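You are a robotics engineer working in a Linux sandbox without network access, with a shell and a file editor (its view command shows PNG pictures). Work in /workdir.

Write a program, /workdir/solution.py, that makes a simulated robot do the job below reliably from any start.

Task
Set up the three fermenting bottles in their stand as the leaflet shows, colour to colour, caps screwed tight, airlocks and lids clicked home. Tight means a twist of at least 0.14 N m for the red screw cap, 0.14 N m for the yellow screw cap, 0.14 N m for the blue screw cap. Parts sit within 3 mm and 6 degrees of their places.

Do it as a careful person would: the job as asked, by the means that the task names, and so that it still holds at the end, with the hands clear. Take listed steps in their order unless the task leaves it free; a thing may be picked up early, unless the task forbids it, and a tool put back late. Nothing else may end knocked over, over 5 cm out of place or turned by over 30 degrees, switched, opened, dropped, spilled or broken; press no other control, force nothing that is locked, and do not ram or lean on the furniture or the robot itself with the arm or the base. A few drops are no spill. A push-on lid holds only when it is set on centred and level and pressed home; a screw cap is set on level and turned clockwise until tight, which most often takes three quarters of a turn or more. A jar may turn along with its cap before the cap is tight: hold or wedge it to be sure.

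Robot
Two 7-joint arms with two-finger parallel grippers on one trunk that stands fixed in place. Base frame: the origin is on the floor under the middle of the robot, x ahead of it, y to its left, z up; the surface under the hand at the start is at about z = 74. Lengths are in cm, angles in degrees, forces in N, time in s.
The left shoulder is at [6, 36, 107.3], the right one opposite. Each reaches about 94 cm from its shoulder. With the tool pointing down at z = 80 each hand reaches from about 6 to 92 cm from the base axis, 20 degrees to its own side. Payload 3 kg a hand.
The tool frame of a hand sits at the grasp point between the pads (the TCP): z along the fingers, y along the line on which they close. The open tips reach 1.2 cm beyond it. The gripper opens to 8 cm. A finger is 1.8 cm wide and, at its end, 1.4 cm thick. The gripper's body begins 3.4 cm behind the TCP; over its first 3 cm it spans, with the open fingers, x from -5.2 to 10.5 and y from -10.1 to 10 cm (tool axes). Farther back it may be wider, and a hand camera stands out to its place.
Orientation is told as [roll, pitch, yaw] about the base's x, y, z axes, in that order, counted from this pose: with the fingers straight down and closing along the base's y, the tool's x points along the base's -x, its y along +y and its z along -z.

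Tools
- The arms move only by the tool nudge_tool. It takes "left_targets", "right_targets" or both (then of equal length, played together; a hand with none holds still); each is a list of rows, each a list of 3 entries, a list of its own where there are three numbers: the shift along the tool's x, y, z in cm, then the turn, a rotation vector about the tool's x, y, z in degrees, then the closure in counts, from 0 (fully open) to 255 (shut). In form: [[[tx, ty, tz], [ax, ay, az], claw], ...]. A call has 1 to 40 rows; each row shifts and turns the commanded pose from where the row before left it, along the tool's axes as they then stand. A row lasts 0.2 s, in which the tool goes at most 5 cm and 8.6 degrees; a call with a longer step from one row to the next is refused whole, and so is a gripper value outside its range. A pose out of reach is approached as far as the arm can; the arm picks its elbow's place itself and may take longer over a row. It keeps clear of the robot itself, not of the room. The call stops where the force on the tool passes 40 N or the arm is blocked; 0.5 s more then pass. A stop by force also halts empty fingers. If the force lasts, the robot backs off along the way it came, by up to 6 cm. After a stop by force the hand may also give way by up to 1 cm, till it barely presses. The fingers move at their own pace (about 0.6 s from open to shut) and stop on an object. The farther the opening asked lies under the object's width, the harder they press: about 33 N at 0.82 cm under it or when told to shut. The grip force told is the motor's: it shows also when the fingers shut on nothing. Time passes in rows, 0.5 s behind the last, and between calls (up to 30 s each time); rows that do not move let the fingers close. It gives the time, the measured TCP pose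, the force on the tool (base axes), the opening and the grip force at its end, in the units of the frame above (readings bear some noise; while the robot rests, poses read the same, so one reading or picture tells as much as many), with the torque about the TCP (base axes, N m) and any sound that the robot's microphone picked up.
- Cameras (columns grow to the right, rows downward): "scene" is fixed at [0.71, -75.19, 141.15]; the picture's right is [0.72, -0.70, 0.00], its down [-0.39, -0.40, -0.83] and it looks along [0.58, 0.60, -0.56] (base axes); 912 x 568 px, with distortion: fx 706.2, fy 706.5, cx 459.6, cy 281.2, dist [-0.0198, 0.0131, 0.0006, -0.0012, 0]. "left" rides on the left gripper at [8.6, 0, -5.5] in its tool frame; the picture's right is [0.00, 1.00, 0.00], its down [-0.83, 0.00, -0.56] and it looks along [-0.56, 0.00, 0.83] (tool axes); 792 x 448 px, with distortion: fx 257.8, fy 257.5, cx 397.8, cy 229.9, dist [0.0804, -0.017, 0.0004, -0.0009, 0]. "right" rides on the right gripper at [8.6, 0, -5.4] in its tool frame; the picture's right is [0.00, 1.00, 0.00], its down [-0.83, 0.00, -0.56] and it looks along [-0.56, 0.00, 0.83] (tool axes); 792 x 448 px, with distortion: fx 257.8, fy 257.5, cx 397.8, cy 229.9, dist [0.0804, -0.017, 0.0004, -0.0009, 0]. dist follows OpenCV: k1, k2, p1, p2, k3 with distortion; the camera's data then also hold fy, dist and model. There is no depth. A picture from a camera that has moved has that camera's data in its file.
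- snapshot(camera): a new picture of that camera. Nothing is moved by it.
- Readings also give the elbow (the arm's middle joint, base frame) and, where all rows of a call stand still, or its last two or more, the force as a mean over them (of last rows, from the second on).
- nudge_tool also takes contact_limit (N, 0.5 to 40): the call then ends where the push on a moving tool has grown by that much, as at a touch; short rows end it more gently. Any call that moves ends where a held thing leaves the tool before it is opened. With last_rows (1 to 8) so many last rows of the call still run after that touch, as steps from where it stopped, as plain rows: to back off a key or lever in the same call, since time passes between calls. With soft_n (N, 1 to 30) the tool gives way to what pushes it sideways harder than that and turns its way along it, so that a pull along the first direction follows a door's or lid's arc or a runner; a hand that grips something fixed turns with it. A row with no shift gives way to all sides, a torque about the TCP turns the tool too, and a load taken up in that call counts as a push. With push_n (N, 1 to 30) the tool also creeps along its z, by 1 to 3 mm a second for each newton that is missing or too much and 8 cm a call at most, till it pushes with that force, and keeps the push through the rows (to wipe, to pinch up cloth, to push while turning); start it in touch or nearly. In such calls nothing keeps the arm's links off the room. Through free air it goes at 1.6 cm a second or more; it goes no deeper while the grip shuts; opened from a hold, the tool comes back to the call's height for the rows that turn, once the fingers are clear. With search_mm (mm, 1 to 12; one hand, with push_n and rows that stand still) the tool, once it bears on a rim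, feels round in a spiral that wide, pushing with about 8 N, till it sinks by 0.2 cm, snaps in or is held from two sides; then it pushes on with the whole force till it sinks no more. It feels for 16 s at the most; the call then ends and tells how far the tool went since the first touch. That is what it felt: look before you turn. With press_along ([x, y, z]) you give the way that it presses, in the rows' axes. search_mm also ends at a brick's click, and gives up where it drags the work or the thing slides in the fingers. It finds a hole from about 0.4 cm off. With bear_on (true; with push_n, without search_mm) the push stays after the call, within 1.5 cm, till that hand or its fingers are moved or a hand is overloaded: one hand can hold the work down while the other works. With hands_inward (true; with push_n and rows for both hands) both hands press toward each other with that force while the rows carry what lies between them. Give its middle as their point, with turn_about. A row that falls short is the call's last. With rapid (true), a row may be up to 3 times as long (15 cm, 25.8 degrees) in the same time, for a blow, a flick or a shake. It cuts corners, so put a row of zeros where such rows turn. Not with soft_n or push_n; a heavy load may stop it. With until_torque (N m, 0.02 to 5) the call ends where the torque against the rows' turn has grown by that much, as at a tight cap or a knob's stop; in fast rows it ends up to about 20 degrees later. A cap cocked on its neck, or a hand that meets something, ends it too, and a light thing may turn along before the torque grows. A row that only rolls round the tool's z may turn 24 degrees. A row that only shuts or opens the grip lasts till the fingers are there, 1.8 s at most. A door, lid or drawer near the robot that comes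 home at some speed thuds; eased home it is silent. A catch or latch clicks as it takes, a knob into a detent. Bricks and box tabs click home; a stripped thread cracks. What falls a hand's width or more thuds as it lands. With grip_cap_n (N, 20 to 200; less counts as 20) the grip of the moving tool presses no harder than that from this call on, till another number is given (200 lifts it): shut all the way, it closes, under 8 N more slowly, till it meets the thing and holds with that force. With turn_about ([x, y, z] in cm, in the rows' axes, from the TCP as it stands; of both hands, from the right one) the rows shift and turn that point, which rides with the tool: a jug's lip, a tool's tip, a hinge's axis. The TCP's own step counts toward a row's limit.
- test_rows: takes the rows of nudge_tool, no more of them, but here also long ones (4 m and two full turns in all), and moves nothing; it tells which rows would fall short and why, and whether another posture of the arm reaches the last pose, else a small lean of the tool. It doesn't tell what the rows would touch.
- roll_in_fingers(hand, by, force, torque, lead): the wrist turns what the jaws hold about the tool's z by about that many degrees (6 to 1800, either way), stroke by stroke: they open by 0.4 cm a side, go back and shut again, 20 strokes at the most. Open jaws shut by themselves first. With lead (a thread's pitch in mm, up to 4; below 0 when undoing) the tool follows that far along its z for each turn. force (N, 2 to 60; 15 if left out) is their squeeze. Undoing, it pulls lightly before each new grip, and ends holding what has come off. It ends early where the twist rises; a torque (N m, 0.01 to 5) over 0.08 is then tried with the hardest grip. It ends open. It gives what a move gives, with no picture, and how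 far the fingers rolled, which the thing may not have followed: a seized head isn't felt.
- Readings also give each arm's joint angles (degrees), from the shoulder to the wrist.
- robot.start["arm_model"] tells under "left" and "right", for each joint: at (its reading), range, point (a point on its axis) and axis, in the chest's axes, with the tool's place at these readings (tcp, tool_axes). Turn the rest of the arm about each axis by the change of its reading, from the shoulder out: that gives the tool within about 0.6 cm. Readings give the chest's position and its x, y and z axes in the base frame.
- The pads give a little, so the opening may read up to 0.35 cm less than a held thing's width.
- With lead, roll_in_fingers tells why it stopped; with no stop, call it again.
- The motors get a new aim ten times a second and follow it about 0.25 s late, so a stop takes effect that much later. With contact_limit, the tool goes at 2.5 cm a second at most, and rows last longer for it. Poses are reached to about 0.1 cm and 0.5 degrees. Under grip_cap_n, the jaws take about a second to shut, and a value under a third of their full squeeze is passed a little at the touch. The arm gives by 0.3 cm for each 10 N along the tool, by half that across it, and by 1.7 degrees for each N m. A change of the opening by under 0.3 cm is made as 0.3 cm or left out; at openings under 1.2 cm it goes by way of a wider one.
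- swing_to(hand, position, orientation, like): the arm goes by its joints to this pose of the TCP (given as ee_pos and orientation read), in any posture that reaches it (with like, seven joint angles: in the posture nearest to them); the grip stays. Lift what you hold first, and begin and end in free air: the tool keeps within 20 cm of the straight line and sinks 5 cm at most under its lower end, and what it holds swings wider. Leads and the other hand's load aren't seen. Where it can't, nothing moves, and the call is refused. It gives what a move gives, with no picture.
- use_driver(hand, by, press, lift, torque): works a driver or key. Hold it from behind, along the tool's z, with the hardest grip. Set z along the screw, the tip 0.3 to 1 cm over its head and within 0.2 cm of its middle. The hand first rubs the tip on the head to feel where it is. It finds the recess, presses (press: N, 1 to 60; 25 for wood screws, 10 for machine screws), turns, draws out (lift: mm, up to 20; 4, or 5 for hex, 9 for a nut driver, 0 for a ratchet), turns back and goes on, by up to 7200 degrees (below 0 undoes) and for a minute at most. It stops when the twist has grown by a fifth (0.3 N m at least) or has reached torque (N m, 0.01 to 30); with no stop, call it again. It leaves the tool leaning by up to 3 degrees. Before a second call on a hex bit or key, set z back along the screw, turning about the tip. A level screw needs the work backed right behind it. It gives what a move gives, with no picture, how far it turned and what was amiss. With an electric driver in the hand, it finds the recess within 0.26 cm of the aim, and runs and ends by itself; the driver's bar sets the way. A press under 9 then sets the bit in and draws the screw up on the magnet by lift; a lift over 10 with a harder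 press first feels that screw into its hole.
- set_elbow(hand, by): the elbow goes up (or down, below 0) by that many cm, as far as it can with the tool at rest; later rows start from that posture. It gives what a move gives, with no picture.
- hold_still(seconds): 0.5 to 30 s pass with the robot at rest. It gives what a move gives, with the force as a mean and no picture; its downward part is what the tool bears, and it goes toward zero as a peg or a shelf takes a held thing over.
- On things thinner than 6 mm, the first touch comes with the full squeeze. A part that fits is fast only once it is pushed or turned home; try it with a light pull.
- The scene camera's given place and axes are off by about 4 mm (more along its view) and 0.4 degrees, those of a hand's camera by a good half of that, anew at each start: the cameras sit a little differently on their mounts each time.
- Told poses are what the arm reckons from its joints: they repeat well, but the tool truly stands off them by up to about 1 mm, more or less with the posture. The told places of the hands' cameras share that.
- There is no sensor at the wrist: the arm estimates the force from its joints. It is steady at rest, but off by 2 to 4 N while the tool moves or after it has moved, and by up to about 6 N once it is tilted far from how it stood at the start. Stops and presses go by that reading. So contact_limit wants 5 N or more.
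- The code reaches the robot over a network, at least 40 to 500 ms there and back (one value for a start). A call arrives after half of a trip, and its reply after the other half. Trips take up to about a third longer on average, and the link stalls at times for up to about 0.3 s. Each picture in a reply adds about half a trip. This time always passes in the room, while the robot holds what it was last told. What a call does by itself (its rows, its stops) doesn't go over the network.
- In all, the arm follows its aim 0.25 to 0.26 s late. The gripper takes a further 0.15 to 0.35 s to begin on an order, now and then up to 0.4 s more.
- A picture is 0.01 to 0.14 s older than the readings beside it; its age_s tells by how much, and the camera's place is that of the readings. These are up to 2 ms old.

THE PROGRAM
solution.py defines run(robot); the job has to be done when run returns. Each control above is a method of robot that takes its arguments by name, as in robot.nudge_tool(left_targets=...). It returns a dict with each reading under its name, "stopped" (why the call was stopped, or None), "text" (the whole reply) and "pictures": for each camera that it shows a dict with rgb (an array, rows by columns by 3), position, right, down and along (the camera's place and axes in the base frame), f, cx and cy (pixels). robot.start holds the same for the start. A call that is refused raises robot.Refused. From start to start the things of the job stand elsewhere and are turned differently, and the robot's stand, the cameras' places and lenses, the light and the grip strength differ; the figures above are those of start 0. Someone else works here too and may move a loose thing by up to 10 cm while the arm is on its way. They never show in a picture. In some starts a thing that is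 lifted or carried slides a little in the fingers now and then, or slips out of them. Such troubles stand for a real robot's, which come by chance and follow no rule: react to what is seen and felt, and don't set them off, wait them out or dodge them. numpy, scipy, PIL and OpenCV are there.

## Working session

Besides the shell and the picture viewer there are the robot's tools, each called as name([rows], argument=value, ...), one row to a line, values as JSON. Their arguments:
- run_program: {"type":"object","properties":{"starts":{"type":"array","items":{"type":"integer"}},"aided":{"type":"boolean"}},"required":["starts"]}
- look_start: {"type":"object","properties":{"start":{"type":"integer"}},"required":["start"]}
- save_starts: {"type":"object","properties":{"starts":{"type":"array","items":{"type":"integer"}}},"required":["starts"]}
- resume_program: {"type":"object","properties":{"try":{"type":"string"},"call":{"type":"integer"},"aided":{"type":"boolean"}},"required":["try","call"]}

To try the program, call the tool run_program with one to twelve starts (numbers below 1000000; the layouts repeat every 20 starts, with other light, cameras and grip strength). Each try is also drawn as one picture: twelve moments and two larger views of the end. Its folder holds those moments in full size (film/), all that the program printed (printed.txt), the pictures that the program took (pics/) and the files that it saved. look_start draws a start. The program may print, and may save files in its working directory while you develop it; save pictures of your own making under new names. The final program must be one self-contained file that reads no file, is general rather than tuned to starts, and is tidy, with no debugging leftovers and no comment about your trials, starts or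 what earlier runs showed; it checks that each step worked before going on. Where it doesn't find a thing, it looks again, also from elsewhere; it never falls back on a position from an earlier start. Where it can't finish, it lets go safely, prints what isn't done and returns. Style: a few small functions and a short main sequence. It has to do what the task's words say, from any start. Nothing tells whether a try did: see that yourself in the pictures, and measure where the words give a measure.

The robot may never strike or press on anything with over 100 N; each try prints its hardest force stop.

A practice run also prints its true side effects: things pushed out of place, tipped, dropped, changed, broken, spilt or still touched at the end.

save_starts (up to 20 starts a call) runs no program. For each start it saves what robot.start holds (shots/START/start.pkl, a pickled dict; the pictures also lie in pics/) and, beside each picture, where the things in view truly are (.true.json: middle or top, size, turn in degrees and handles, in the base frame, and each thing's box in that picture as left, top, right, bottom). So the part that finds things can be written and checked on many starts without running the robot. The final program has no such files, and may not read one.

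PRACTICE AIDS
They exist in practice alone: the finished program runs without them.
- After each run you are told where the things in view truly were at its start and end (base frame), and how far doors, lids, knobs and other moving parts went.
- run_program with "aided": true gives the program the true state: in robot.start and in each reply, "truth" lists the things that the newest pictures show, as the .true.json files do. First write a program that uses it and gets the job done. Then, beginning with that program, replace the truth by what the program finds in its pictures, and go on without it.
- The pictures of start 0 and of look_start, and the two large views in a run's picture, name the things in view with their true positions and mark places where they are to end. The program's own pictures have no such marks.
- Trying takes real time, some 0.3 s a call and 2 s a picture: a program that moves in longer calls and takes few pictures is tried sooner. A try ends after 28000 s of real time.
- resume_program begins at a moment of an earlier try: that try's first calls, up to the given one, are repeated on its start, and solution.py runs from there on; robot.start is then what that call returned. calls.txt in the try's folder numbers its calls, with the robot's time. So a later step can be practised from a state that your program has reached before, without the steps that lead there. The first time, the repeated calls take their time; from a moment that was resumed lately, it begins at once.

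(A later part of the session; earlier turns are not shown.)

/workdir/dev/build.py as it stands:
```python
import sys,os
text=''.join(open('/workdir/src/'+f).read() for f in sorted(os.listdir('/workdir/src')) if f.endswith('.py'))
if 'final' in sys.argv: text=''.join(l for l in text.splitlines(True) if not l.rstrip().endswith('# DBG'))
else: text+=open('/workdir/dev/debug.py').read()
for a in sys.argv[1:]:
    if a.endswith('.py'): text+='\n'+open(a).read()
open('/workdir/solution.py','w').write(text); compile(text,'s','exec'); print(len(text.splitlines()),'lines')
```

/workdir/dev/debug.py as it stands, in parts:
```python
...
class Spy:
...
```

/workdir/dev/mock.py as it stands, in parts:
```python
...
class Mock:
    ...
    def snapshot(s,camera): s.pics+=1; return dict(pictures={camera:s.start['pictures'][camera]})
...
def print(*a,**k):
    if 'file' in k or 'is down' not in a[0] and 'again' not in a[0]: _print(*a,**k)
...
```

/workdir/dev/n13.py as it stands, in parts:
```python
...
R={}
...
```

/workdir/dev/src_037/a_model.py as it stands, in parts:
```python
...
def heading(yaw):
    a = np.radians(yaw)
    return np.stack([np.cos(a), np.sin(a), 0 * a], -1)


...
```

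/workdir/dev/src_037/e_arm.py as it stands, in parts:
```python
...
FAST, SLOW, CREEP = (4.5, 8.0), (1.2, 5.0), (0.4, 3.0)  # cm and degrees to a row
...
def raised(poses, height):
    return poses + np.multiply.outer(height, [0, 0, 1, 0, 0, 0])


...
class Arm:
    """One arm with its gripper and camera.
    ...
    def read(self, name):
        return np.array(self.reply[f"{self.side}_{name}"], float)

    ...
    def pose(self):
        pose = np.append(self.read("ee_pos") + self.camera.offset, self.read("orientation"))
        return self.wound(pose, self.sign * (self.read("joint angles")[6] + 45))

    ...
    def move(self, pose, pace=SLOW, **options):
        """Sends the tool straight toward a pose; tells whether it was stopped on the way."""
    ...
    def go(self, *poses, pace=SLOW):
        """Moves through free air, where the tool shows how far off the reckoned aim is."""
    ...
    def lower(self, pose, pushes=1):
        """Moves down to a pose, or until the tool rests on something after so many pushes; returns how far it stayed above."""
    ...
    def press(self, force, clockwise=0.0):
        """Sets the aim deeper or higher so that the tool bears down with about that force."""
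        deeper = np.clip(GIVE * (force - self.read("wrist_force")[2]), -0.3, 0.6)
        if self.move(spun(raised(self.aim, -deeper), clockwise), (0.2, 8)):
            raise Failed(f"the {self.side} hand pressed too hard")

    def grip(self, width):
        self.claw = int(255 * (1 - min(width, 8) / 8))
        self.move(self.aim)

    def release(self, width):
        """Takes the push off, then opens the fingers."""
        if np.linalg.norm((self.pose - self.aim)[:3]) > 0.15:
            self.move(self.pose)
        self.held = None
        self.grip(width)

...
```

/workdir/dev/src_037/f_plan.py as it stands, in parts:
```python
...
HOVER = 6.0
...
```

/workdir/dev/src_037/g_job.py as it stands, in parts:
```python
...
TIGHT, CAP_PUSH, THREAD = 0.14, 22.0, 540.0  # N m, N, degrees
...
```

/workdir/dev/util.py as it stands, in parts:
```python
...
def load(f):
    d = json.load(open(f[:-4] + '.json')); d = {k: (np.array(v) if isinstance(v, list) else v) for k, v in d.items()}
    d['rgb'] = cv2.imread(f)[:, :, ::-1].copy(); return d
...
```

```bash
cd /workdir && cat src/e_arm.py && cat dev/debug.py && grep -n "def longest_stroke" -A22 src/f_plan.py && python dev/last.py 038 0 10
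```

```text
# ---------------------------------------------------------------- moving

# A pose is [x, y, z, roll, pitch, yaw] of the TCP; its yaw counts on past a half turn, as the wrist does.

FAST, SLOW, CREEP = (4.5, 8.0), (1.2, 5.0), (0.4, 3.0)  # cm and degrees to a row
GIVE = 0.04  # cm that the tool falls behind its aim for each N that it presses
# The links; the wrist lies FLANGE behind the TCP and CRANK aside, and the forearm has a KINK (radians).
UPPER_ARM, FOREARM, KINK, FLANGE, CRANK = 32.7, 39.3, 0.21, 20.7, 8.8
# Balls that fill the forearm: from the wrist, along the forearm and along the wrist's hinge.
LIMB, LIMB_RADIUS = np.array([(0, 0), (0, 7), (0, -7), (-9, 7), (-9, -7), (-18, 3), (-18, -3)]), 5.5


class Failed(Exception):
    """A step did not work."""


def frame(poses):
    """The tool's axes at poses, as columns."""
    turned = Rotation.from_euler("xyz", poses[..., 3:].reshape(-1, 3), degrees=True).as_matrix()
    return (turned * [-1, 1, -1]).reshape(*poses.shape[:-1], 3, 3)


def raised(poses, height):
    return poses + np.multiply.outer(height, [0, 0, 1, 0, 0, 0])


def spun(poses, clockwise):
    return poses - np.multiply.outer(clockwise, [0, 0, 0, 0, 0, 1])


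def trail(poses, step, swing):
    """Poses from the first through all the others, at most step cm and swing degrees apart."""
    way = [poses[0]]
    for start, end in zip(poses, poses[1:]):
        count = max(np.linalg.norm((end - start).reshape(2, 3), axis=1) / [step, swing])
        way.extend(np.linspace(start, end, int(count) + 2)[1:])
    return np.array(way)


def carried(poses, points):
    """Where points of the tool frame are at poses."""
    return poses[..., None, :3] + points @ np.swapaxes(frame(poses), -1, -2)


def in_tool(pose, part):
    return replace(part, centre=(part.centre - pose[:3]) @ frame(pose), axis=part.axis @ frame(pose))


def in_room(pose, part):
    return replace(part, centre=pose[:3] + frame(pose) @ part.centre, axis=frame(pose) @ part.axis)


def endwise(held):
    return abs(held.axis[1]) > 0.7


def span(held):
    """The opening at which the fingers hold a part."""
    return 2 * HALF[held.kind] if endwise(held) else WIDTH[held.kind]


class Arm:
    """One arm with its gripper and camera.

    aim is the commanded pose, held the part in the fingers (in the tool frame), shunned the poses that went wrong.
    """

    def __init__(self, robot, side):
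        self.robot, self.side, self.sign = robot, side, 1 if side == "left" else -1
        self.shoulder = np.add(robot.start["chest position"], robot.start["arm_model"][side]["point"][0])
        self.camera = Camera(robot.start["pictures"][side])
        self.reply, self.claw, self.held, self.heard = robot.start, 0, None, ""
        self.aim, self.home, self.shunned = self.pose, self.read("joint angles").tolist(), []

    def read(self, name):
        return np.array(self.reply[f"{self.side}_{name}"], float)

    @property
    def pose(self):
        pose = np.append(self.read("ee_pos") + self.camera.offset, self.read("orientation"))
        return self.wound(pose, self.sign * (self.read("joint angles")[6] + 45))

    @property
    def crept(self):
        """How far the upper arm has turned about itself."""
        return abs(self.read("joint angles")[2])

    def rows(self, poses, pace):
        way = trail([self.aim, *poses], *pace)
        back = np.swapaxes(frame(way[:-1]), 1, 2)
        shifts = (back @ np.diff(way[:, :3], axis=0)[..., None])[..., 0]
        turns = Rotation.from_matrix(back @ frame(way[1:])).as_rotvec(degrees=True)
        return [[s, t, self.claw] for s, t in zip(shifts.tolist(), turns.tolist())]

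    def can_follow(self, poses):
        answer = self.robot.test_rows(**{f"{self.side}_targets": self.rows(poses, (25, 28))})
        note_test(self, poses, answer)  # DBG
        return f"{self.side} hand would fall short" not in answer

    def move(self, pose, pace=SLOW, **options):
        """Sends the tool straight toward a pose; tells whether it was stopped on the way."""
        rows = self.rows([pose], pace)
        while rows:
            self.reply = self.robot.nudge_tool(**{f"{self.side}_targets": rows[:40]}, **options)
            self.heard += self.reply.get("heard", "")
            rows = [] if self.reply["stopped"] else rows[40:]
        self.aim = self.pose if self.reply["stopped"] else pose
        show(self, pose, options)  # DBG
        if self.held and self.read("opening") < span(self.held) - 0.6:
            part, self.held = self.held, None
            raise Failed(f"the {part} slipped out of the fingers")
        return bool(self.reply["stopped"])

    def go(self, *poses, pace=SLOW):
        """Moves through free air, where the tool shows how far off the reckoned aim is."""
        for pose in poses:
            if abs(pose - self.aim).max() > 0.2:
                stopped, miss = self.move(pose, pace), self.pose - pose
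                if stopped or np.linalg.norm(miss[:3]) > 1.5:
                    self.aim = self.pose
                    self.shunned.append(pose)
                    raise Failed(f"the {self.side} arm did not get where it was sent")
                self.aim = pose + miss * (1 if abs(miss).max() > 2 or abs(miss[:3]).max() > 0.2 else 0.3)

    def swing(self, pose):
        """Goes to a pose by the joints, into the posture that the arm began in."""
        try:
            self.reply = self.robot.swing_to(hand=self.side, position=(pose[:3] - self.camera.offset).tolist(),
                                             orientation=pose[3:].tolist(), like=self.home)
        except self.robot.Refused as refusal:
            raise Failed(f"the {self.side} arm cannot swing back") from refusal
        self.aim = self.pose
        show(self, pose, {"wing": 1})  # DBG

    def lower(self, pose, pushes=1):
        """Moves down to a pose, or until the tool rests on something after so many pushes; returns how far it stayed above."""
        for _ in range(pushes):
            before = self.pose[2]
            if not self.move(pose, CREEP, contact_limit=6):
                break
            self.aim = raised(pose, self.pose[2] - pose[2])
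            if before - self.pose[2] < 0.1:
                break
        return self.pose[2] - pose[2]

    def press(self, force, clockwise=0.0):
        """Sets the aim deeper or higher so that the tool bears down with about that force."""
        deeper = np.clip(GIVE * (force - self.read("wrist_force")[2]), -0.3, 0.6)
        if self.move(spun(raised(self.aim, -deeper), clockwise), (0.2, 8)):
            raise Failed(f"the {self.side} hand pressed too hard")

    def grip(self, width):
        self.claw = int(255 * (1 - min(width, 8) / 8))
        self.move(self.aim)

    def release(self, width):
        """Takes the push off, then opens the fingers."""
        if np.linalg.norm((self.pose - self.aim)[:3]) > 0.15:
            self.move(self.pose)
        self.held = None
        self.grip(width)

    def look(self):
        picture = self.robot.snapshot(camera=self.side)["pictures"][self.side]
        fingers = hand_balls(self.read("opening"))[:10]
        fingers[:, :3] = carried(self.pose, fingers[:, :3])
        keep(self, picture, fingers)  # DBG
        return View(picture, self.camera, fingers)

    def balls(self):
        """Balls that fill the hand and what it holds."""
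        hand, held = hand_balls(self.read("opening")), self.held
        if held is None:
            return hand
        radius, half = RADIUS[held.kind], HALF[held.kind]
        heights = np.linspace(-1, 1, int(2 * half / radius) + 1) * max(half - 0.7 * radius, 0)
        return np.vstack([hand, [[*(held.centre + h * held.axis), radius] for h in heights]])

    def posture(self, poses):
        """How the arm stands at poses with its elbow up: the wrist's place and the forearm's direction."""
        fingers = frame(poses)[..., 2]
        flange = poses[..., :3] - FLANGE * fingers - self.shoulder
        forearm = flange * [1, 1, 0] - 30 * UP
        for _ in range(4):
            wrist = flange - CRANK * square_to(fingers, forearm)
            reach = np.linalg.norm(wrist, axis=-1, keepdims=True)
            corner = np.arccos(np.clip((reach ** 2 + FOREARM ** 2 - UPPER_ARM ** 2) / (2 * FOREARM * reach), -1, 1))
            slope = corner + KINK - np.arcsin(wrist[..., 2:] / reach)
            forearm = np.cos(slope) * unit(wrist * [1, 1, 0]) - np.sin(slope) * UP
        return wrist + self.shoulder, forearm

    def twist(self, poses):
        """How far the last joint stands from the middle of its range."""
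        back = -np.einsum("...i,...ij", self.posture(poses)[1], frame(poses))
        rough = poses[..., 5] - azimuth(poses[..., :3] - self.shoulder)
        return rough + wrapped(azimuth(back) - rough) + 45 * self.sign

    def wound(self, poses, twist=0):
        """The same poses, with their yaws counted so that the last joint stands nearest to that twist."""
        return spun(poses, 360 * np.round((self.twist(poses) - twist) / 360))

    def strain(self, poses):
        """A cost that rises toward the ends of the arm's reach and of the wrist's joints, and near shunned poses."""
        (wrist, forearm), fingers = self.posture(poses), frame(poses)[..., 2]
        reach, bend = np.linalg.norm(wrist - self.shoulder, axis=-1), angle(forearm, fingers)
        roll = angle(square_to(forearm, fingers), square_to(forearm, -UP))
        margins = np.array([(72 - reach) / 1.2, (reach - 20) / 3, (142 - roll) / 8, (bend - 16) / 7,
                            (156 - abs(self.twist(poses))) / 10, (42 + self.sign * poses[..., 1]) / 6])
        again = sum((abs(poses - pose) < [5, 5, 20, 9, 9, 35]).all(-1) for pose in self.shunned)
        return 4 * np.exp(-margins.clip(-9)).sum(0) + 1.5 * again

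    def clearance(self, obstacles, poses, balls):
        """For each pose, how near the forearm and the balls of the tool frame come to anything."""
        wrist, forearm = self.posture(poses)
        limb = wrist[..., None, :] + LIMB @ np.stack([forearm, unit(np.cross(forearm, frame(poses)[..., 2]))], -2)
        points = np.concatenate([carried(poses, balls[:, :3]), limb], -2)
        gaps = obstacles.query(points, eps=0.2, distance_upper_bound=10)[0]
        gaps[..., 10:HAND] = np.minimum(gaps, points[..., 2] - TABLE)[..., 10:HAND]
        hand, forearm = gaps[..., :len(balls)] - balls[:, 3], gaps[..., len(balls):] - LIMB_RADIUS
        return np.minimum(hand.min(-1), forearm.min(-1) / 2)  # the elbow wanders, so the forearm needs more room




import pickle, time
np.set_printoptions(precision=2, suppress=True, linewidth=250)
LOG = open('log.txt', 'w'); KEPT = []; STATE = dict(truth=[], tag=None, time=0)
NAMES = {'bottle': 'brew bottle', 'ring': 'neck ring', 'cap': 'screw cap', 'airlock': 'airlock', 'lid': 'vented lid'}
def log(*a): print(*a, file=LOG, flush=True)
class Spy:
    def __init__(s, robot): s.robot = robot; s.start = robot.start; s.Refused = robot.Refused; s.n = 0
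    def __getattr__(s, name):
        def call(**k):
            r = getattr(s.robot, name)(**k); s.n += 1; STATE['n'] = s.n
            if 'truth' in r: STATE['truth'] = r['truth']
            STATE['time'] = r.get('time_s', STATE['time']); return r
        return call
def true_of(part):
    name = 'airlock bell' if part.kind == 'bell' else f'{part.colour} {NAMES[part.kind]}'
    T = [t for t in STATE['truth'] if t['name'] == name]
    return min(T, key=lambda t: np.linalg.norm(t['centre'] - part.centre), default=None)
def err(part):
    t = true_of(part)
    return '?' if t is None else f"true-est {t['centre'] - part.centre} tilt {t['tilt']} yaw {t['yaw']}"
def show(arm, pose, options):
    r = arm.reply
    extra = {k: v for k, v in r.items() if not k.startswith(('left', 'right', 'chest', 'stop')) and k not in ('text', 'truth', 'pictures', 'time_s')}
    log(f"   #{STATE['n']} {r['time_s']} {arm.side[0]}", arm.pose, 'miss', (arm.pose - pose)[:3], 'F', arm.read('wrist_force'), 'w', arm.read('opening'), ''.join(k[0] for k in options), 'J', arm.read('joint angles').round().astype(int), (r['stopped'] or '')[:150], extra or '', err(in_room(arm.pose, arm.held)) if arm.held else '')
def keep(arm, picture, fingers):
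    KEPT.append(dict(lens={k: v for k, v in picture.items() if k != 'rgb'}, side=arm.side, fix=arm.camera.fix.copy(), offset=arm.camera.offset.copy(), white=arm.camera.white, fingers=fingers, pose=arm.pose, n=STATE['n'], held=arm.held and dict(vars(arm.held)), tag=STATE['tag'], truth=STATE['truth']))
    STATE['tag'] = None
    log('   picture', len(KEPT) - 1)
def note_fit(tag, part, fine):
    KEPT[-1]['tag'] = (tag, dict(vars(part)))
    log('FIT', part, 'moved', fine.centre - part.centre, 'score', round(fine.score, 2), 'axis', part.axis, fine.axis, err(fine))
def note_held(tag, arm, seat=None):
    STATE['tag'] = (tag, seat and dict(vars(seat)))
    log(tag.upper(), arm.held or '', err(in_room(arm.pose, arm.held)) if arm.held else '', ('seat ' + err(seat)) if seat else '')
def note_turn(arm, cap, turned=0):
    c, b = true_of(cap), true_of(replace(cap, kind='bottle'))
    log('TURN', cap.colour, turned, 'z', arm.pose[2].round(2), 'F', arm.read('wrist_force'), 'tz', arm.read('ft_torque')[2], *((b['yaw'], (c['yaw'] - b['yaw']) % 360, c['centre'], c['tilt']) if c and b else ()))
def note_loose(world):
    log('LOOSE', [(str(p), p.centre.round(1).tolist(), p.lying, round(p.score, 2)) for p in world.loose])
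def note_world(arms, world, seen):
    log('WORLD', world.stand, [round(s.score, 2) for s in seen], [(a.camera.fix, a.camera.offset) for a in arms], world.leaflet.ravel(), world.wall[:, 0], len(world.loose), 'cpu', time.process_time())
    note_loose(world)
    STATE['world'] = dict(stand=(world.stand.top, world.stand.yaw), leaflet=world.leaflet, wall=world.wall, clutter=world.clutter, loose=[(p.kind, p.colour, p.centre, p.axis) for p in world.loose], cams={a.side: (a.camera.fix, a.camera.offset) for a in arms})
def dump():
    log('END', STATE['time'], 'cpu', time.process_time())
    pickle.dump(dict(kept=KEPT, world=STATE.get('world')), open('data.pkl', 'wb'))

def note_test(arm, poses, answer):
    if f"{arm.side} hand would fall short" in answer: log("   test", arm.side, poses[-1], str(answer[f"{arm.side} hand would fall short"])[:130])
140:def longest_stroke(arm, world, cap):
141-    """The longest clockwise turn that the hand can make on a cap: its degrees and its first pose."""
142-    free = ranked(arm, world.obstacles(world.stacks[cap.colour]), grasps(cap, 0, YAWS), WIDTH["cap"] + ROOMY)
143-    poses = sorted((pose for cost, pose in free if cost < EASY), key=lambda pose: pose[5])
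144-    runs = np.split(np.reshape(poses, (-1, 6)), np.flatnonzero(np.diff([pose[5] for pose in poses]) > 11) + 1)
145-    run = max(runs, key=len)
146-    return (run[-1, 5] - run[0, 5], run[-1]) if len(run) else (0, None)
147-
148-
149-def routes(arm, obstacles, goal):
150-    """Ways to a pose, up, across and down, perhaps drawn back on the way and tilting at another yaw; the safest first."""
151-    ways, balls = [], arm.balls()
152-    for height, farthest in grid([99, 104, 109], [100, 70, 60, 50, 40]).reshape(-1, 2):
153-        ends = np.array([arm.aim, goal])
154-        ends[:, 0], ends[:, 2] = ends[:, 0].clip(max=farthest), ends[:, 2].clip(min=height)
155-        ways.append([*ends, goal])
156-        for yaw in np.add.outer(ends[:, 5], [-45, 0, 45]).ravel() if np.ptp(ends[:, 4]) > 40 else []:
157-            corners = np.linspace(*ends, 4)
158-            corners[1:3, 4], corners[1:3, 5] = ends[:, 4], yaw
159-            ways.append([*corners, goal])
160-
161-    def cost(way):
162-        poses = trail([arm.aim, *way], 2.5, 12)
```

View /tmp/a.png

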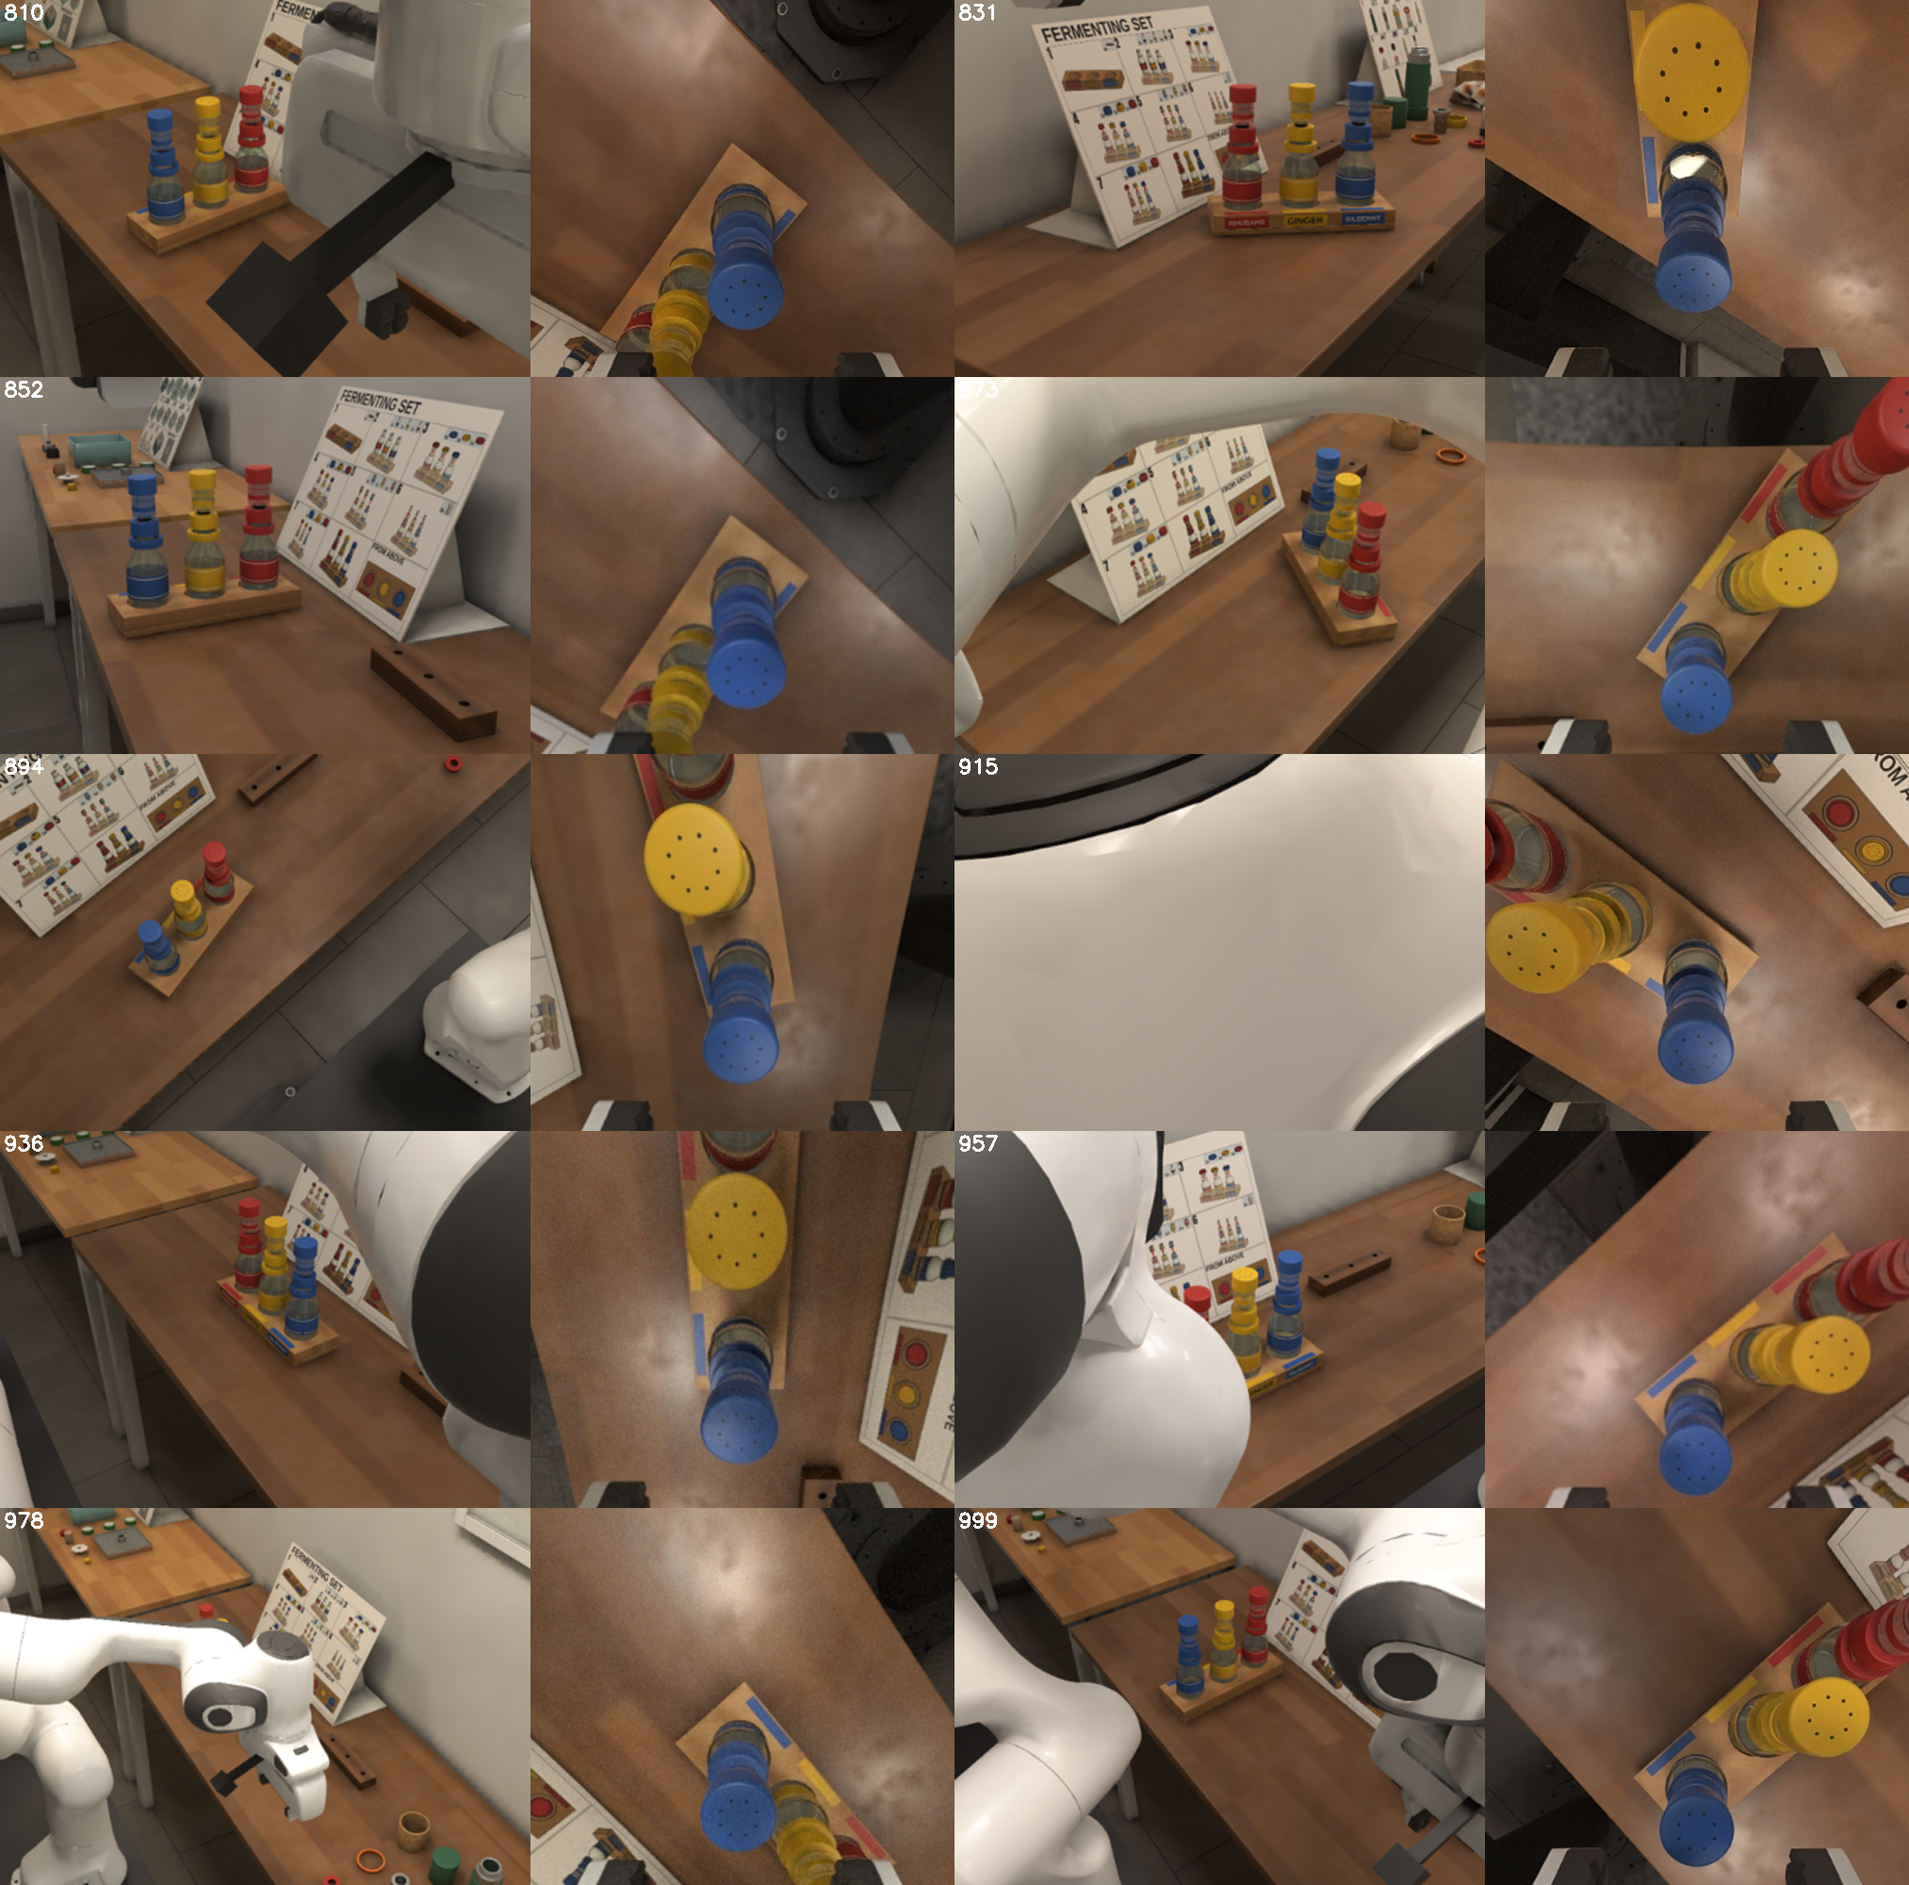

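```bash
cd /workdir && ls runs | tail -16 && ls runs/041* && head -12 runs/041*/calls.txt | cut -c1-200 && cat runs/041*/printed.txt && wc -l runs/041*/calls.txt runs/038*915*/calls.txt && grep -n "STAND_SIZE\s*=\|^HOLE\|^RADIUS\|^HALF\|^WIDTH\|^PLAY\|ROOMY =" src/*.py && cat src/a_model.py | head -120
```

```text
037_start747
037_start768
037_start789
038_start810
038_start831
038_start852
038_start873
038_start894
038_start915
038_start936
038_start957
038_start978
038_start999
039_start915
040_start915
041_start915
calls.txt
film
film.png
log.txt
pics
printed.txt
solution.py
1 1.3 s nudge_tool
2 4.6 s nudge_tool
3 5.4 s nudge_tool
4 8.7 s nudge_tool
5 10.2 s nudge_tool
6 12.2 s nudge_tool
7 12.3 s snapshot
8 15.1 s nudge_tool
9 15.1 s snapshot
10 17.3 s nudge_tool
11 17.4 s snapshot
12 19.4 s nudge_tool
left [ 57.11 -11.76  87.68   0.1    0.    49.8 ]
stroke 0 40 twist, twist by the arm's give, push [-0.073, 0.191, 21.855]
stroke 1 40 twist, twist by the arm's give, push [-0.078, 0.238, 21.91]
stroke 2 40 twist, twist by the arm's give, push [0.122, 0.394, 21.95]
stroke 3 40 twist, twist by the arm's give, push [0.096, 0.36, 21.925]
  459 runs/041_start915/calls.txt
  854 runs/038_start915/calls.txt
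 1313 total
src/a_model.py:30:RADIUS = {"bottle": 2.7, "ring": 2.2, "cap": 1.85, "airlock": 1.5, "bell": 0.9, "lid": 1.8}
src/a_model.py:31:HALF = {"bottle": 6.3, "ring": 0.5, "cap": 1.15, "airlock": 3.05, "bell": 1.55, "lid": 1.0}
src/a_model.py:32:WIDTH = {"bottle": 3.0, "ring": 4.4, "cap": 3.65, "airlock": 3.0, "bell": 1.8, "lid": 3.6}  # where it is held
src/a_model.py:35:STAND_SIZE = np.array([25.0, 9.0, 3.0])
src/a_model.py:36:HOLE = {"red": -8.0, "yellow": 0.0, "blue": 8.0}
src/a_model.py:37:HOLE_RADIUS, STRIP_ASIDE = 2.78, -3.8
src/f_plan.py:5:PLAY, ROOMY = 1.2, 2.3  # how much wider than a part the fingers open, on the table and at the stand
"""Sets up three fermenting bottles in their stand. Lengths in cm, angles in degrees, forces in N."""
from contextlib import suppress
from dataclasses import dataclass, field, replace

import cv2
import numpy as np
from scipy import ndimage
from scipy.spatial import cKDTree
from scipy.spatial.transform import Rotation

UP = np.array([0.0, 0.0, 1.0])
TABLE = 74.0
COLOURS = ("yellow", "red", "blue")  # the middle one first, while there is most room round it
STEPS = ("bottle", "ring", "cap", "airlock", "bell", "lid")

# ---------------------------------------------------------------- the parts and the hand

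# A part is a pile of tubes about its axis: outer radius, inner radius, from, to, share of its colour.
TUBES = {
    "bottle": [(2.72, 0, -3.58, -0.08, 1), (2.71, 0, -3.59, -0.07, 0), (2.73, 0, -3.12, -0.62, 1)],
    "ring": [(2.2, 1.57, -0.4, 0.53, 1)],
    "cap": [(1.84, 0, -1.1, 0.68, 1), (0.9, 0.48, 0.68, 1.12, 0), (0.49, 0, 0.68, 0.69, 0)],
    "airlock": [(1.5, 0, -1.19, 2.3, 0.9), (1.25, 0, 2.3, 2.35, 0.9), (1.52, 0, -0.43, 0.16, 1),
                (1.52, 0, 1.06, 1.08, 1), (0.4, 0, -3.02, 3.06, 0.8)],
    "bell": [(0.9, 0, -1.47, 1.52, 1), (0.9, 0, 1.5, 1.53, 1), (0.66, 0, -1.48, -1.47, 0)],
    "lid": [(1.8, 0, -0.92, 1.02, 1)],
    "glass": [(2.7, 0, -6.3, 1.0, 0), (1.55, 0, 2.9, 6.3, 0)],  # a bottle's body and neck
}
CUPS = ("bell", "lid")  # their outline is the same either way round
RADIUS = {"bottle": 2.7, "ring": 2.2, "cap": 1.85, "airlock": 1.5, "bell": 0.9, "lid": 1.8}
HALF = {"bottle": 6.3, "ring": 0.5, "cap": 1.15, "airlock": 3.05, "bell": 1.55, "lid": 1.0}
WIDTH = {"bottle": 3.0, "ring": 4.4, "cap": 3.65, "airlock": 3.0, "bell": 1.8, "lid": 3.6}  # where it is held
# Height of each mounted part's middle over the table.
SEAT = {"bottle": 7.3, "ring": 11.2, "cap": 13.4, "airlock": 15.8, "bell": 17.6, "lid": 18.6}
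STAND_SIZE = np.array([25.0, 9.0, 3.0])
HOLE = {"red": -8.0, "yellow": 0.0, "blue": 8.0}
HOLE_RADIUS, STRIP_ASIDE = 2.78, -3.8


@dataclass(eq=False)
class Part:
    """A round part. Its axis points to the end that is on top once it is mounted; if it has tumbled, that is in doubt."""
    kind: str
    colour: str
    centre: np.ndarray
    axis: np.ndarray
    score: float = 0.0
    tumbled: bool = False

    def __str__(self):
        return f"{self.colour} {self.kind}"

    @property
    def lying(self):
        return abs(self.axis[2]) < 0.5

    @property
    def inverted(self):
        return self.axis[2] < -0.5


def unit(v):
    return v / np.maximum(np.linalg.norm(v, axis=-1, keepdims=True), 1e-9)


def heading(yaw):
    a = np.radians(yaw)
    return np.stack([np.cos(a), np.sin(a), 0 * a], -1)


def azimuth(v):
    return np.degrees(np.arctan2(v[..., 1], v[..., 0]))


def turn(vector):
    return Rotation.from_rotvec(vector, degrees=True).as_matrix()


def wrapped(degrees):
    return (degrees + 180) % 360 - 180


def angle(a, b):
    return np.degrees(np.arccos(np.clip((a * b).sum(-1), -1, 1)))


def square_to(axis, v):
    """The direction of v's share that is square to the axis."""
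    return unit(v - axis * (v * axis).sum(-1, keepdims=True))


def across(axis):
    """Two unit vectors square to the axis and to each other."""
    u = unit(np.cross(axis, UP if abs(axis[2]) < 0.9 else [1.0, 0, 0]))
    return u, np.cross(axis, u)


def grid(*ranges):
    return np.stack(np.meshgrid(*ranges, indexing="ij"), -1)


def peak(values):
    return np.unravel_index(values.argmax(), values.shape)


def hand_balls(opening):
    """Balls (x, y, z, radius) that fill the hand, in the tool frame; the first ten are the fingers."""
    finger = [(0.7, 0.5, 0.8), (0.75, -0.4, 0.9), (1.2, -1.4, 1.0), (1.6, -2.3, 1.1), (1.7, -3.2, 1.1)]
    balls = [(0, s * (opening / 2 + y), z, r) for s in (-1, 1) for y, z, r in finger]
    balls += [(x, y, -4.7, 1.35) for x in (-0.9, 0.9) for y in np.linspace(-9, 9, 11)]
    balls += [(0, y, z, 2.6) for y in np.linspace(-7.8, 7.8, 7) for z in (-6.5, -9)]
    balls += [(-3.8, 0, -5.7, 1.9), (9.3, 0, -6.4, 2.3), (6.5, 0, -8.2, 1.5), (4, 0, -9, 1.5)]
    balls += [(0, 0, z, 5.0) for z in (-13.5, -17, -21, -25)]
    balls += [(5, s * 5, -13, 2.8) for s in (-1, 1)]
    return np.array(balls, float)


HAND = len(hand_balls(0))
```

```bash
cd /workdir && grep -n -B3 -A3 hold_still runs/041*/calls.txt; cat runs/038_start915/printed.txt; cat runs/041*/log.txt | cut -c1-170 | sed -n '1,14p;100,112p'; grep -n "stand" shots/15/pics/*scene.true.json | head; python - <<'E'
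import json,glob
for f in glob.glob('/workdir/shots/15/pics/*scene*.true.json'):
    for t in json.load(open(f)) if isinstance(json.load(open(f)),list) else json.load(open(f)).get('things',[]):
        if 'stand' in t['name']: print(t)
E
```

```text
270-270 448.1 s nudge_tool
271-271 449.7 s nudge_tool
272-272 449.8 s snapshot
273:273 450.9 s hold_still
274-274 452.1 s nudge_tool
275-275 454.0 s nudge_tool
276-276 455.7 s nudge_tool
not done: the yellow cap is down but may be slack (0.10 N m)
the red cap is tight (0.19 N m)
the blue cap is tight (0.23 N m)
something is in the way of the blue airlock; looking again
   #2 452.1 l [ 57.13 -11.77  90.71   0.1    0.    49.8 ] miss [ 0.02 -0.01  0.03] F [ 1.2  0.5 -0.5] w 5.95  J [40 37  3 90 -2 53 94]   
   #3 454.0 l [ 57.15 -11.77  88.09   0.1    0.    49.8 ] miss [ 0.04 -0.01 -0.01] F [-0.6 -1.3 -0.9] w 5.95 c J [40 39  3 90 -2 51 94]   
   #4 455.7 l [ 57.16 -11.76  88.08   0.     0.1   50.2 ] miss [ 0.05  0.   -0.02] F [-0.5 -0.1 -1.1] w 3.62  J [40 39  3 90 -2 51 95]   
   #5 456.9 l [ 57.2  -11.8   88.08   0.1    0.    50.2 ] miss [ 0.09 -0.04  0.58] F [-2.9  2.2  9.1] w 3.62  J [40 39  3 90 -2 51 95]   
   #6 458.1 l [ 57.24 -11.83  88.07   0.     0.1   50.2 ] miss [ 0.13 -0.07  1.09] F [-5.2  2.5 17.6] w 3.62  J [40 39  3 90 -2 51 94]   
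   #7 458.8 l [ 57.27 -11.84  88.06  -0.1    0.    43.1 ] miss [ 0.16 -0.08  1.25] F [-3.7  3.6 23.2] w 3.62  J [39 39  4 90 -4 51 88]   
   #8 459.6 l [ 57.26 -11.84  88.05  -0.3    0.    36.  ] miss [ 0.15 -0.08  1.19] F [-3.9  3.6 20.2] w 3.62  J [38 39  6 90 -5 50 82]   
   #9 460.4 l [ 57.29 -11.85  88.04  -0.3   -0.3   29.2 ] miss [ 0.18 -0.09  1.26] F [-4.8  4.4 22.8] w 3.62  J [37 39  7 90 -6 50 76]   
   #10 461.1 l [ 57.27 -11.86  88.03  -0.4   -0.5   22.3 ] miss [ 0.16 -0.1   1.21] F [-2.2  2.8 20.1] w 3.62  J [36 39  8 90 -7 50 69]   
   #11 461.9 l [ 57.3  -11.89  88.03  -0.3   -0.6   15.1 ] miss [ 0.19 -0.13  1.29] F [-1.2  4.5 21.1] w 3.62  J [36 40  9 90 -8 50 63]   
   #12 462.7 l [ 57.3  -11.88  88.02  -0.4   -0.6    8.  ] miss [ 0.19 -0.12  1.32] F [-2.   2.1 20.6] w 3.62  J [34 40 10 90 -9 50 56]   
   #13 463.5 l [ 57.34 -11.9   88.02  -0.4   -0.8    1.1 ] miss [ 0.23 -0.14  1.37] F [-2.5  4.3 23. ] w 3.62  J [ 33  40  12  90 -10  50  50]   
   #14 464.2 l [ 57.38 -11.9   87.99  -0.3   -0.7   -6.  ] miss [ 0.27 -0.14  1.3 ] F [-2.   1.6 21.6] w 3.62  J [ 32  40  13  90 -11  50  43]   
   #15 465.0 l [ 57.4  -11.93  87.99  -0.3   -0.8  -12.9 ] miss [ 0.29 -0.17  1.32] F [-3.2  3.3 22.9] w 3.62  J [ 31  40  14  90 -12  50  37]   
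   #101 550.2 l [ 57.13 -11.95  87.57  -0.1   -0.3   29.2 ] miss [ 0.04 -0.2   1.18] F [-0.9  0.8 21. ] w 3.54  J [37 40  8 90 -7 50 76]   
   #102 551.0 l [ 57.13 -11.94  87.55  -0.4   -0.5   22.3 ] miss [ 0.04 -0.19  1.2 ] F [-3.1  2.4 23.2] w 3.54  J [36 40  9 90 -8 50 70]   
   #103 551.7 l [ 57.25 -11.86  87.55  -0.4   -0.5   15.4 ] miss [ 0.16 -0.11  1.15] F [ 0.5  0.9 21.8] w 3.54  J [ 33  40  12  90 -10  50  64]   
   #104 552.5 l [ 57.23 -11.82  87.55  -0.3   -0.5    8.4 ] miss [ 0.14 -0.07  1.16] F [ 1.3  2.2 19.8] w 3.54  J [ 32  40  13  90 -11  50  58]   
   #105 553.3 l [ 57.24 -11.78  87.55  -0.2   -0.6    1.4 ] miss [ 0.15 -0.03  1.25] F [-3.   4.8 23.1] w 3.54  J [ 31  40  14  90 -12  50  52]   
   #106 554.0 l [ 57.27 -11.8   87.55  -0.3   -0.6   -5.4 ] miss [ 0.18 -0.05  1.21] F [-0.8  1.9 20.6] w 3.54  J [ 30  40  15  90 -13  50  45]   
   #107 554.8 l [ 57.24 -11.83  87.55  -0.3   -0.7  -12.5 ] miss [ 0.15 -0.08  1.26] F [-0.7  2.  22.5] w 3.54  J [ 29  41  17  91 -14  50  39]   
   #108 555.6 l [ 57.25 -11.79  87.55  -0.2   -0.9  -19.4 ] miss [ 0.16 -0.04  1.24] F [-2.5  3.7 22.5] w 3.54  J [ 28  41  18  91 -15  50  32]   
   #109 556.3 l [ 57.26 -11.8   87.55  -0.1   -0.9  -26.4 ] miss [ 0.17 -0.05  1.22] F [-0.5  3.8 21.9] w 3.54  J [ 27  41  19  91 -16  50  26]   
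   #110 557.1 l [ 57.27 -11.82  87.54   0.1   -1.   -33.2 ] miss [ 0.18 -0.07  1.22] F [ 0.   3.  24.4] w 3.54  J [ 26  41  20  90 -18  50  20]   
   #111 557.9 l [ 57.25 -11.81  87.55   0.2   -0.8  -40.5 ] miss [ 0.16 -0.06  1.13] F [ 0.4  2.8 21.1] w 3.54  J [ 25  42  22  90 -18  51  13]   
   #112 558.7 l [ 57.25 -11.8   87.55   0.3   -0.9  -47.4 ] miss [ 0.16 -0.05  1.17] F [ 0.4  1.9 20.7] w 3.54  J [ 24  42  23  90 -20  51   7]   
   #113 559.4 l [ 57.28 -11.81  87.55   0.3   -0.9  -54.2 ] miss [ 0.19 -0.06  1.22] F [ 2.   3.  21.4] w 3.54  J [ 23  42  24  90 -21  51   0]   
1:{"time_s": 0.0, "things": [{"name": "bottle stand", "centre": [57.3, -11.7, 75.5], "size": [25.0, 9.0, 3.0], "yaw": -86.0, "tilt": 0, "foot_top_z": [74.0, 77.0], "box": [423, 241, 561, 365]}, {"name": "red brew bottle", "centre": [75.3, 19.6, 80.3], "size": [5.4, 5.4, 12.6], "yaw": -98.0, "tilt": 0, "foot_top_z": [74.0, 86.6], "box": [471, 162, 490, 188]}, {"name": "red neck ring", "centre": [55.2, 16.4, 74.5], "size": [4.4, 4.4, 1.0], "yaw": -58.0, "tilt": 0, "foot_top_z": [74.0, 75.0], "box": [388, 207, 410, 220]}, {"name": "airlock bell", "centre": [60.1, -34.2, 75.5], "size": [1.8, 1.8, 3.1], "yaw": 51.0, "tilt": 0, "foot_top_z": [74.0, 77.1], "box": [581, 377, 596, 401]}, {"name": "yellow brew bottle", "centre": [67.9, 28.7, 80.3], "size": [5.4, 5.4, 12.6], "yaw": 151.0, "tilt": 0, "foot_top_z": [74.0, 86.6], "box": [417, 109, 444, 175]}, {"name": "yellow neck ring", "centre": [44.1, 29.9, 74.5], "size": [4.4, 4.4, 1.0], "yaw": -179.0, "tilt": 0, "foot_top_z": [74.0, 75.0], "box": [306, 187, 329, 204]}, {"name": "airlock bell", "centre": [47.5, -41.9, 75.5], "size": [1.8, 1.8, 3.1], "yaw": 77.0, "tilt": 0, "foot_top_z": [74.0, 77.1], "box": [536, 457, 553, 482]}, {"name": "blue brew bottle",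 "centre": [52.3, 7.8, 80.3], "size": [5.4, 5.4, 12.6], "yaw": -96.0, "tilt": 0, "foot_top_z": [74.0, 86.6], "box": [389, 183, 422, 257]}, {"name": "blue neck ring", "centre": [44.7, 11.4, 74.5], "size": [4.4, 4.4, 1.0], "yaw": -65.0, "tilt": 0, "foot_top_z": [74.0, 75.0], "box": [346, 237, 371, 257]}, {"name": "airlock bell", "centre": [76.5, -46.1, 75.5], "size": [1.8, 1.8, 3.1], "yaw": -42.0, "tilt": 0, "foot_top_z": [74.0, 77.1], "box": [727, 391, 747, 415]}, {"name": "red screw cap", "centre": [58.1, 29.4, 75.1], "size": [3.7, 3.7, 2.3], "yaw": 104.0, "tilt": 0, "foot_top_z": [74.0, 76.3], "box": [376, 167, 395, 184]}, {"name": "red airlock", "centre": [54.9, -47.9, 75.5], "size": [3.0, 3.0, 6.1], "yaw": -160.0, "tilt": 90, "foot_top_z": [74.0, 77.0], "box": [606, 459, 642, 500]}, {"name": "red vented lid", "centre": [67.7, -11.6, 75.0], "size": [3.6, 3.6, 2.0], "yaw": 174.0, "tilt": 0, "foot_top_z": [74.0, 76.0], "box": [530, 268, 553, 291]}, {"name": "yellow screw cap", "centre": [77.5, 28.2, 75.1], "size": [3.7, 3.7, 2.3], "yaw": 89.0, "tilt": 0, "foot_top_z": [74.0, 76.3], "box": [464, 155, 471, 162]}, {"name": "yellow airlock", "centre": [74.2, -37.6, 75.5], "size": [3.0, 3.0, 6.1], "yaw": 114.0, "tilt": 90, "foot_top_z": [74.0, 77.0], "box": [661, 355, 703, 384]}, {"name": "yellow vented lid", "centre": [67.5, -30.6, 75.0], "size": [3.6, 3.6, 2.0], "yaw": -146.0, "tilt": 0, "foot_top_z": [74.0, 76.0], "box": [600, 342, 627, 369]}]}
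{'name': 'bottle stand', 'centre': [57.3, -11.7, 75.5], 'size': [25.0, 9.0, 3.0], 'yaw': -86.0, 'tilt': 0, 'foot_top_z': [74.0, 77.0], 'box': [423, 241, 561, 365]}
```

```bash
cd /workdir && cat > dev/t_wedge.py <<'E'
def run(robot):
    robot = Spy(robot)
    r = robot.hold_still(seconds=0.5)
    side = min(("left", "right"), key=lambda s: abs(r[s + "_ee_pos"][1] + 12))
    robot.start = dict(r, arm_model={side: dict(point=[[6, 36 * (1 if side == "left" else -1), 0]])}, pictures={side: dict(rgb=np.ones((448, 792, 3)))})
    arm = Arm(robot, side); arm.claw = int(255 * (1 - 5.95 / 8))
    start = raised(arm.pose, -HOVER); print(side, start)
    along = np.append(heading(-86.0), [0, 0, 0])
    arm.go(raised(start, 3)); arm.lower(raised(start, 0.42)); turned = 0
    for n, lean in enumerate([0, 0, 0, 0.3, 0.5, 0.7, 0.9, 1.1]):
        s = raised(start, 0.05 + 0.42 * max(0, 1 - turned / THREAD))
        arm.go(s, s, pace=(1.2, 8)); arm.grip(0); arm.press(22); arm.press(22); R = []
        if lean: arm.move(arm.aim + lean * along, CREEP)
        while not R or len(R) < 20 and arm.pose[2] > s[2] - 0.55:
            arm.press(22, 14); turned += 14
            R.append([arm.read("ft_torque")[2], (arm.pose[5] - arm.aim[5]) / 1.7, arm.read("wrist_force")[2], arm.read("wrist_force") @ along[:3], (arm.pose - s) @ along])
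        print("stroke", n, "lean", lean, len(R), "twist, give, push, side force, moved", np.mean(R, 0).round(3).tolist(), "sank", round(s[2] - arm.pose[2], 2))
        print("    ", [(t["name"], t["centre"], t["yaw"], t["tilt"]) for t in robot.snapshot(camera=side)["truth"] if t["name"] in ("bottle stand", "yellow brew bottle", "yellow screw cap")], arm.heard)
        if lean: arm.move(arm.aim - lean * along, CREEP)
        arm.release(5.95)
    arm.go(raised(arm.aim, HOVER))
E
python dev/build.py dev/t_wedge.py
```

```text
1575 lines
```

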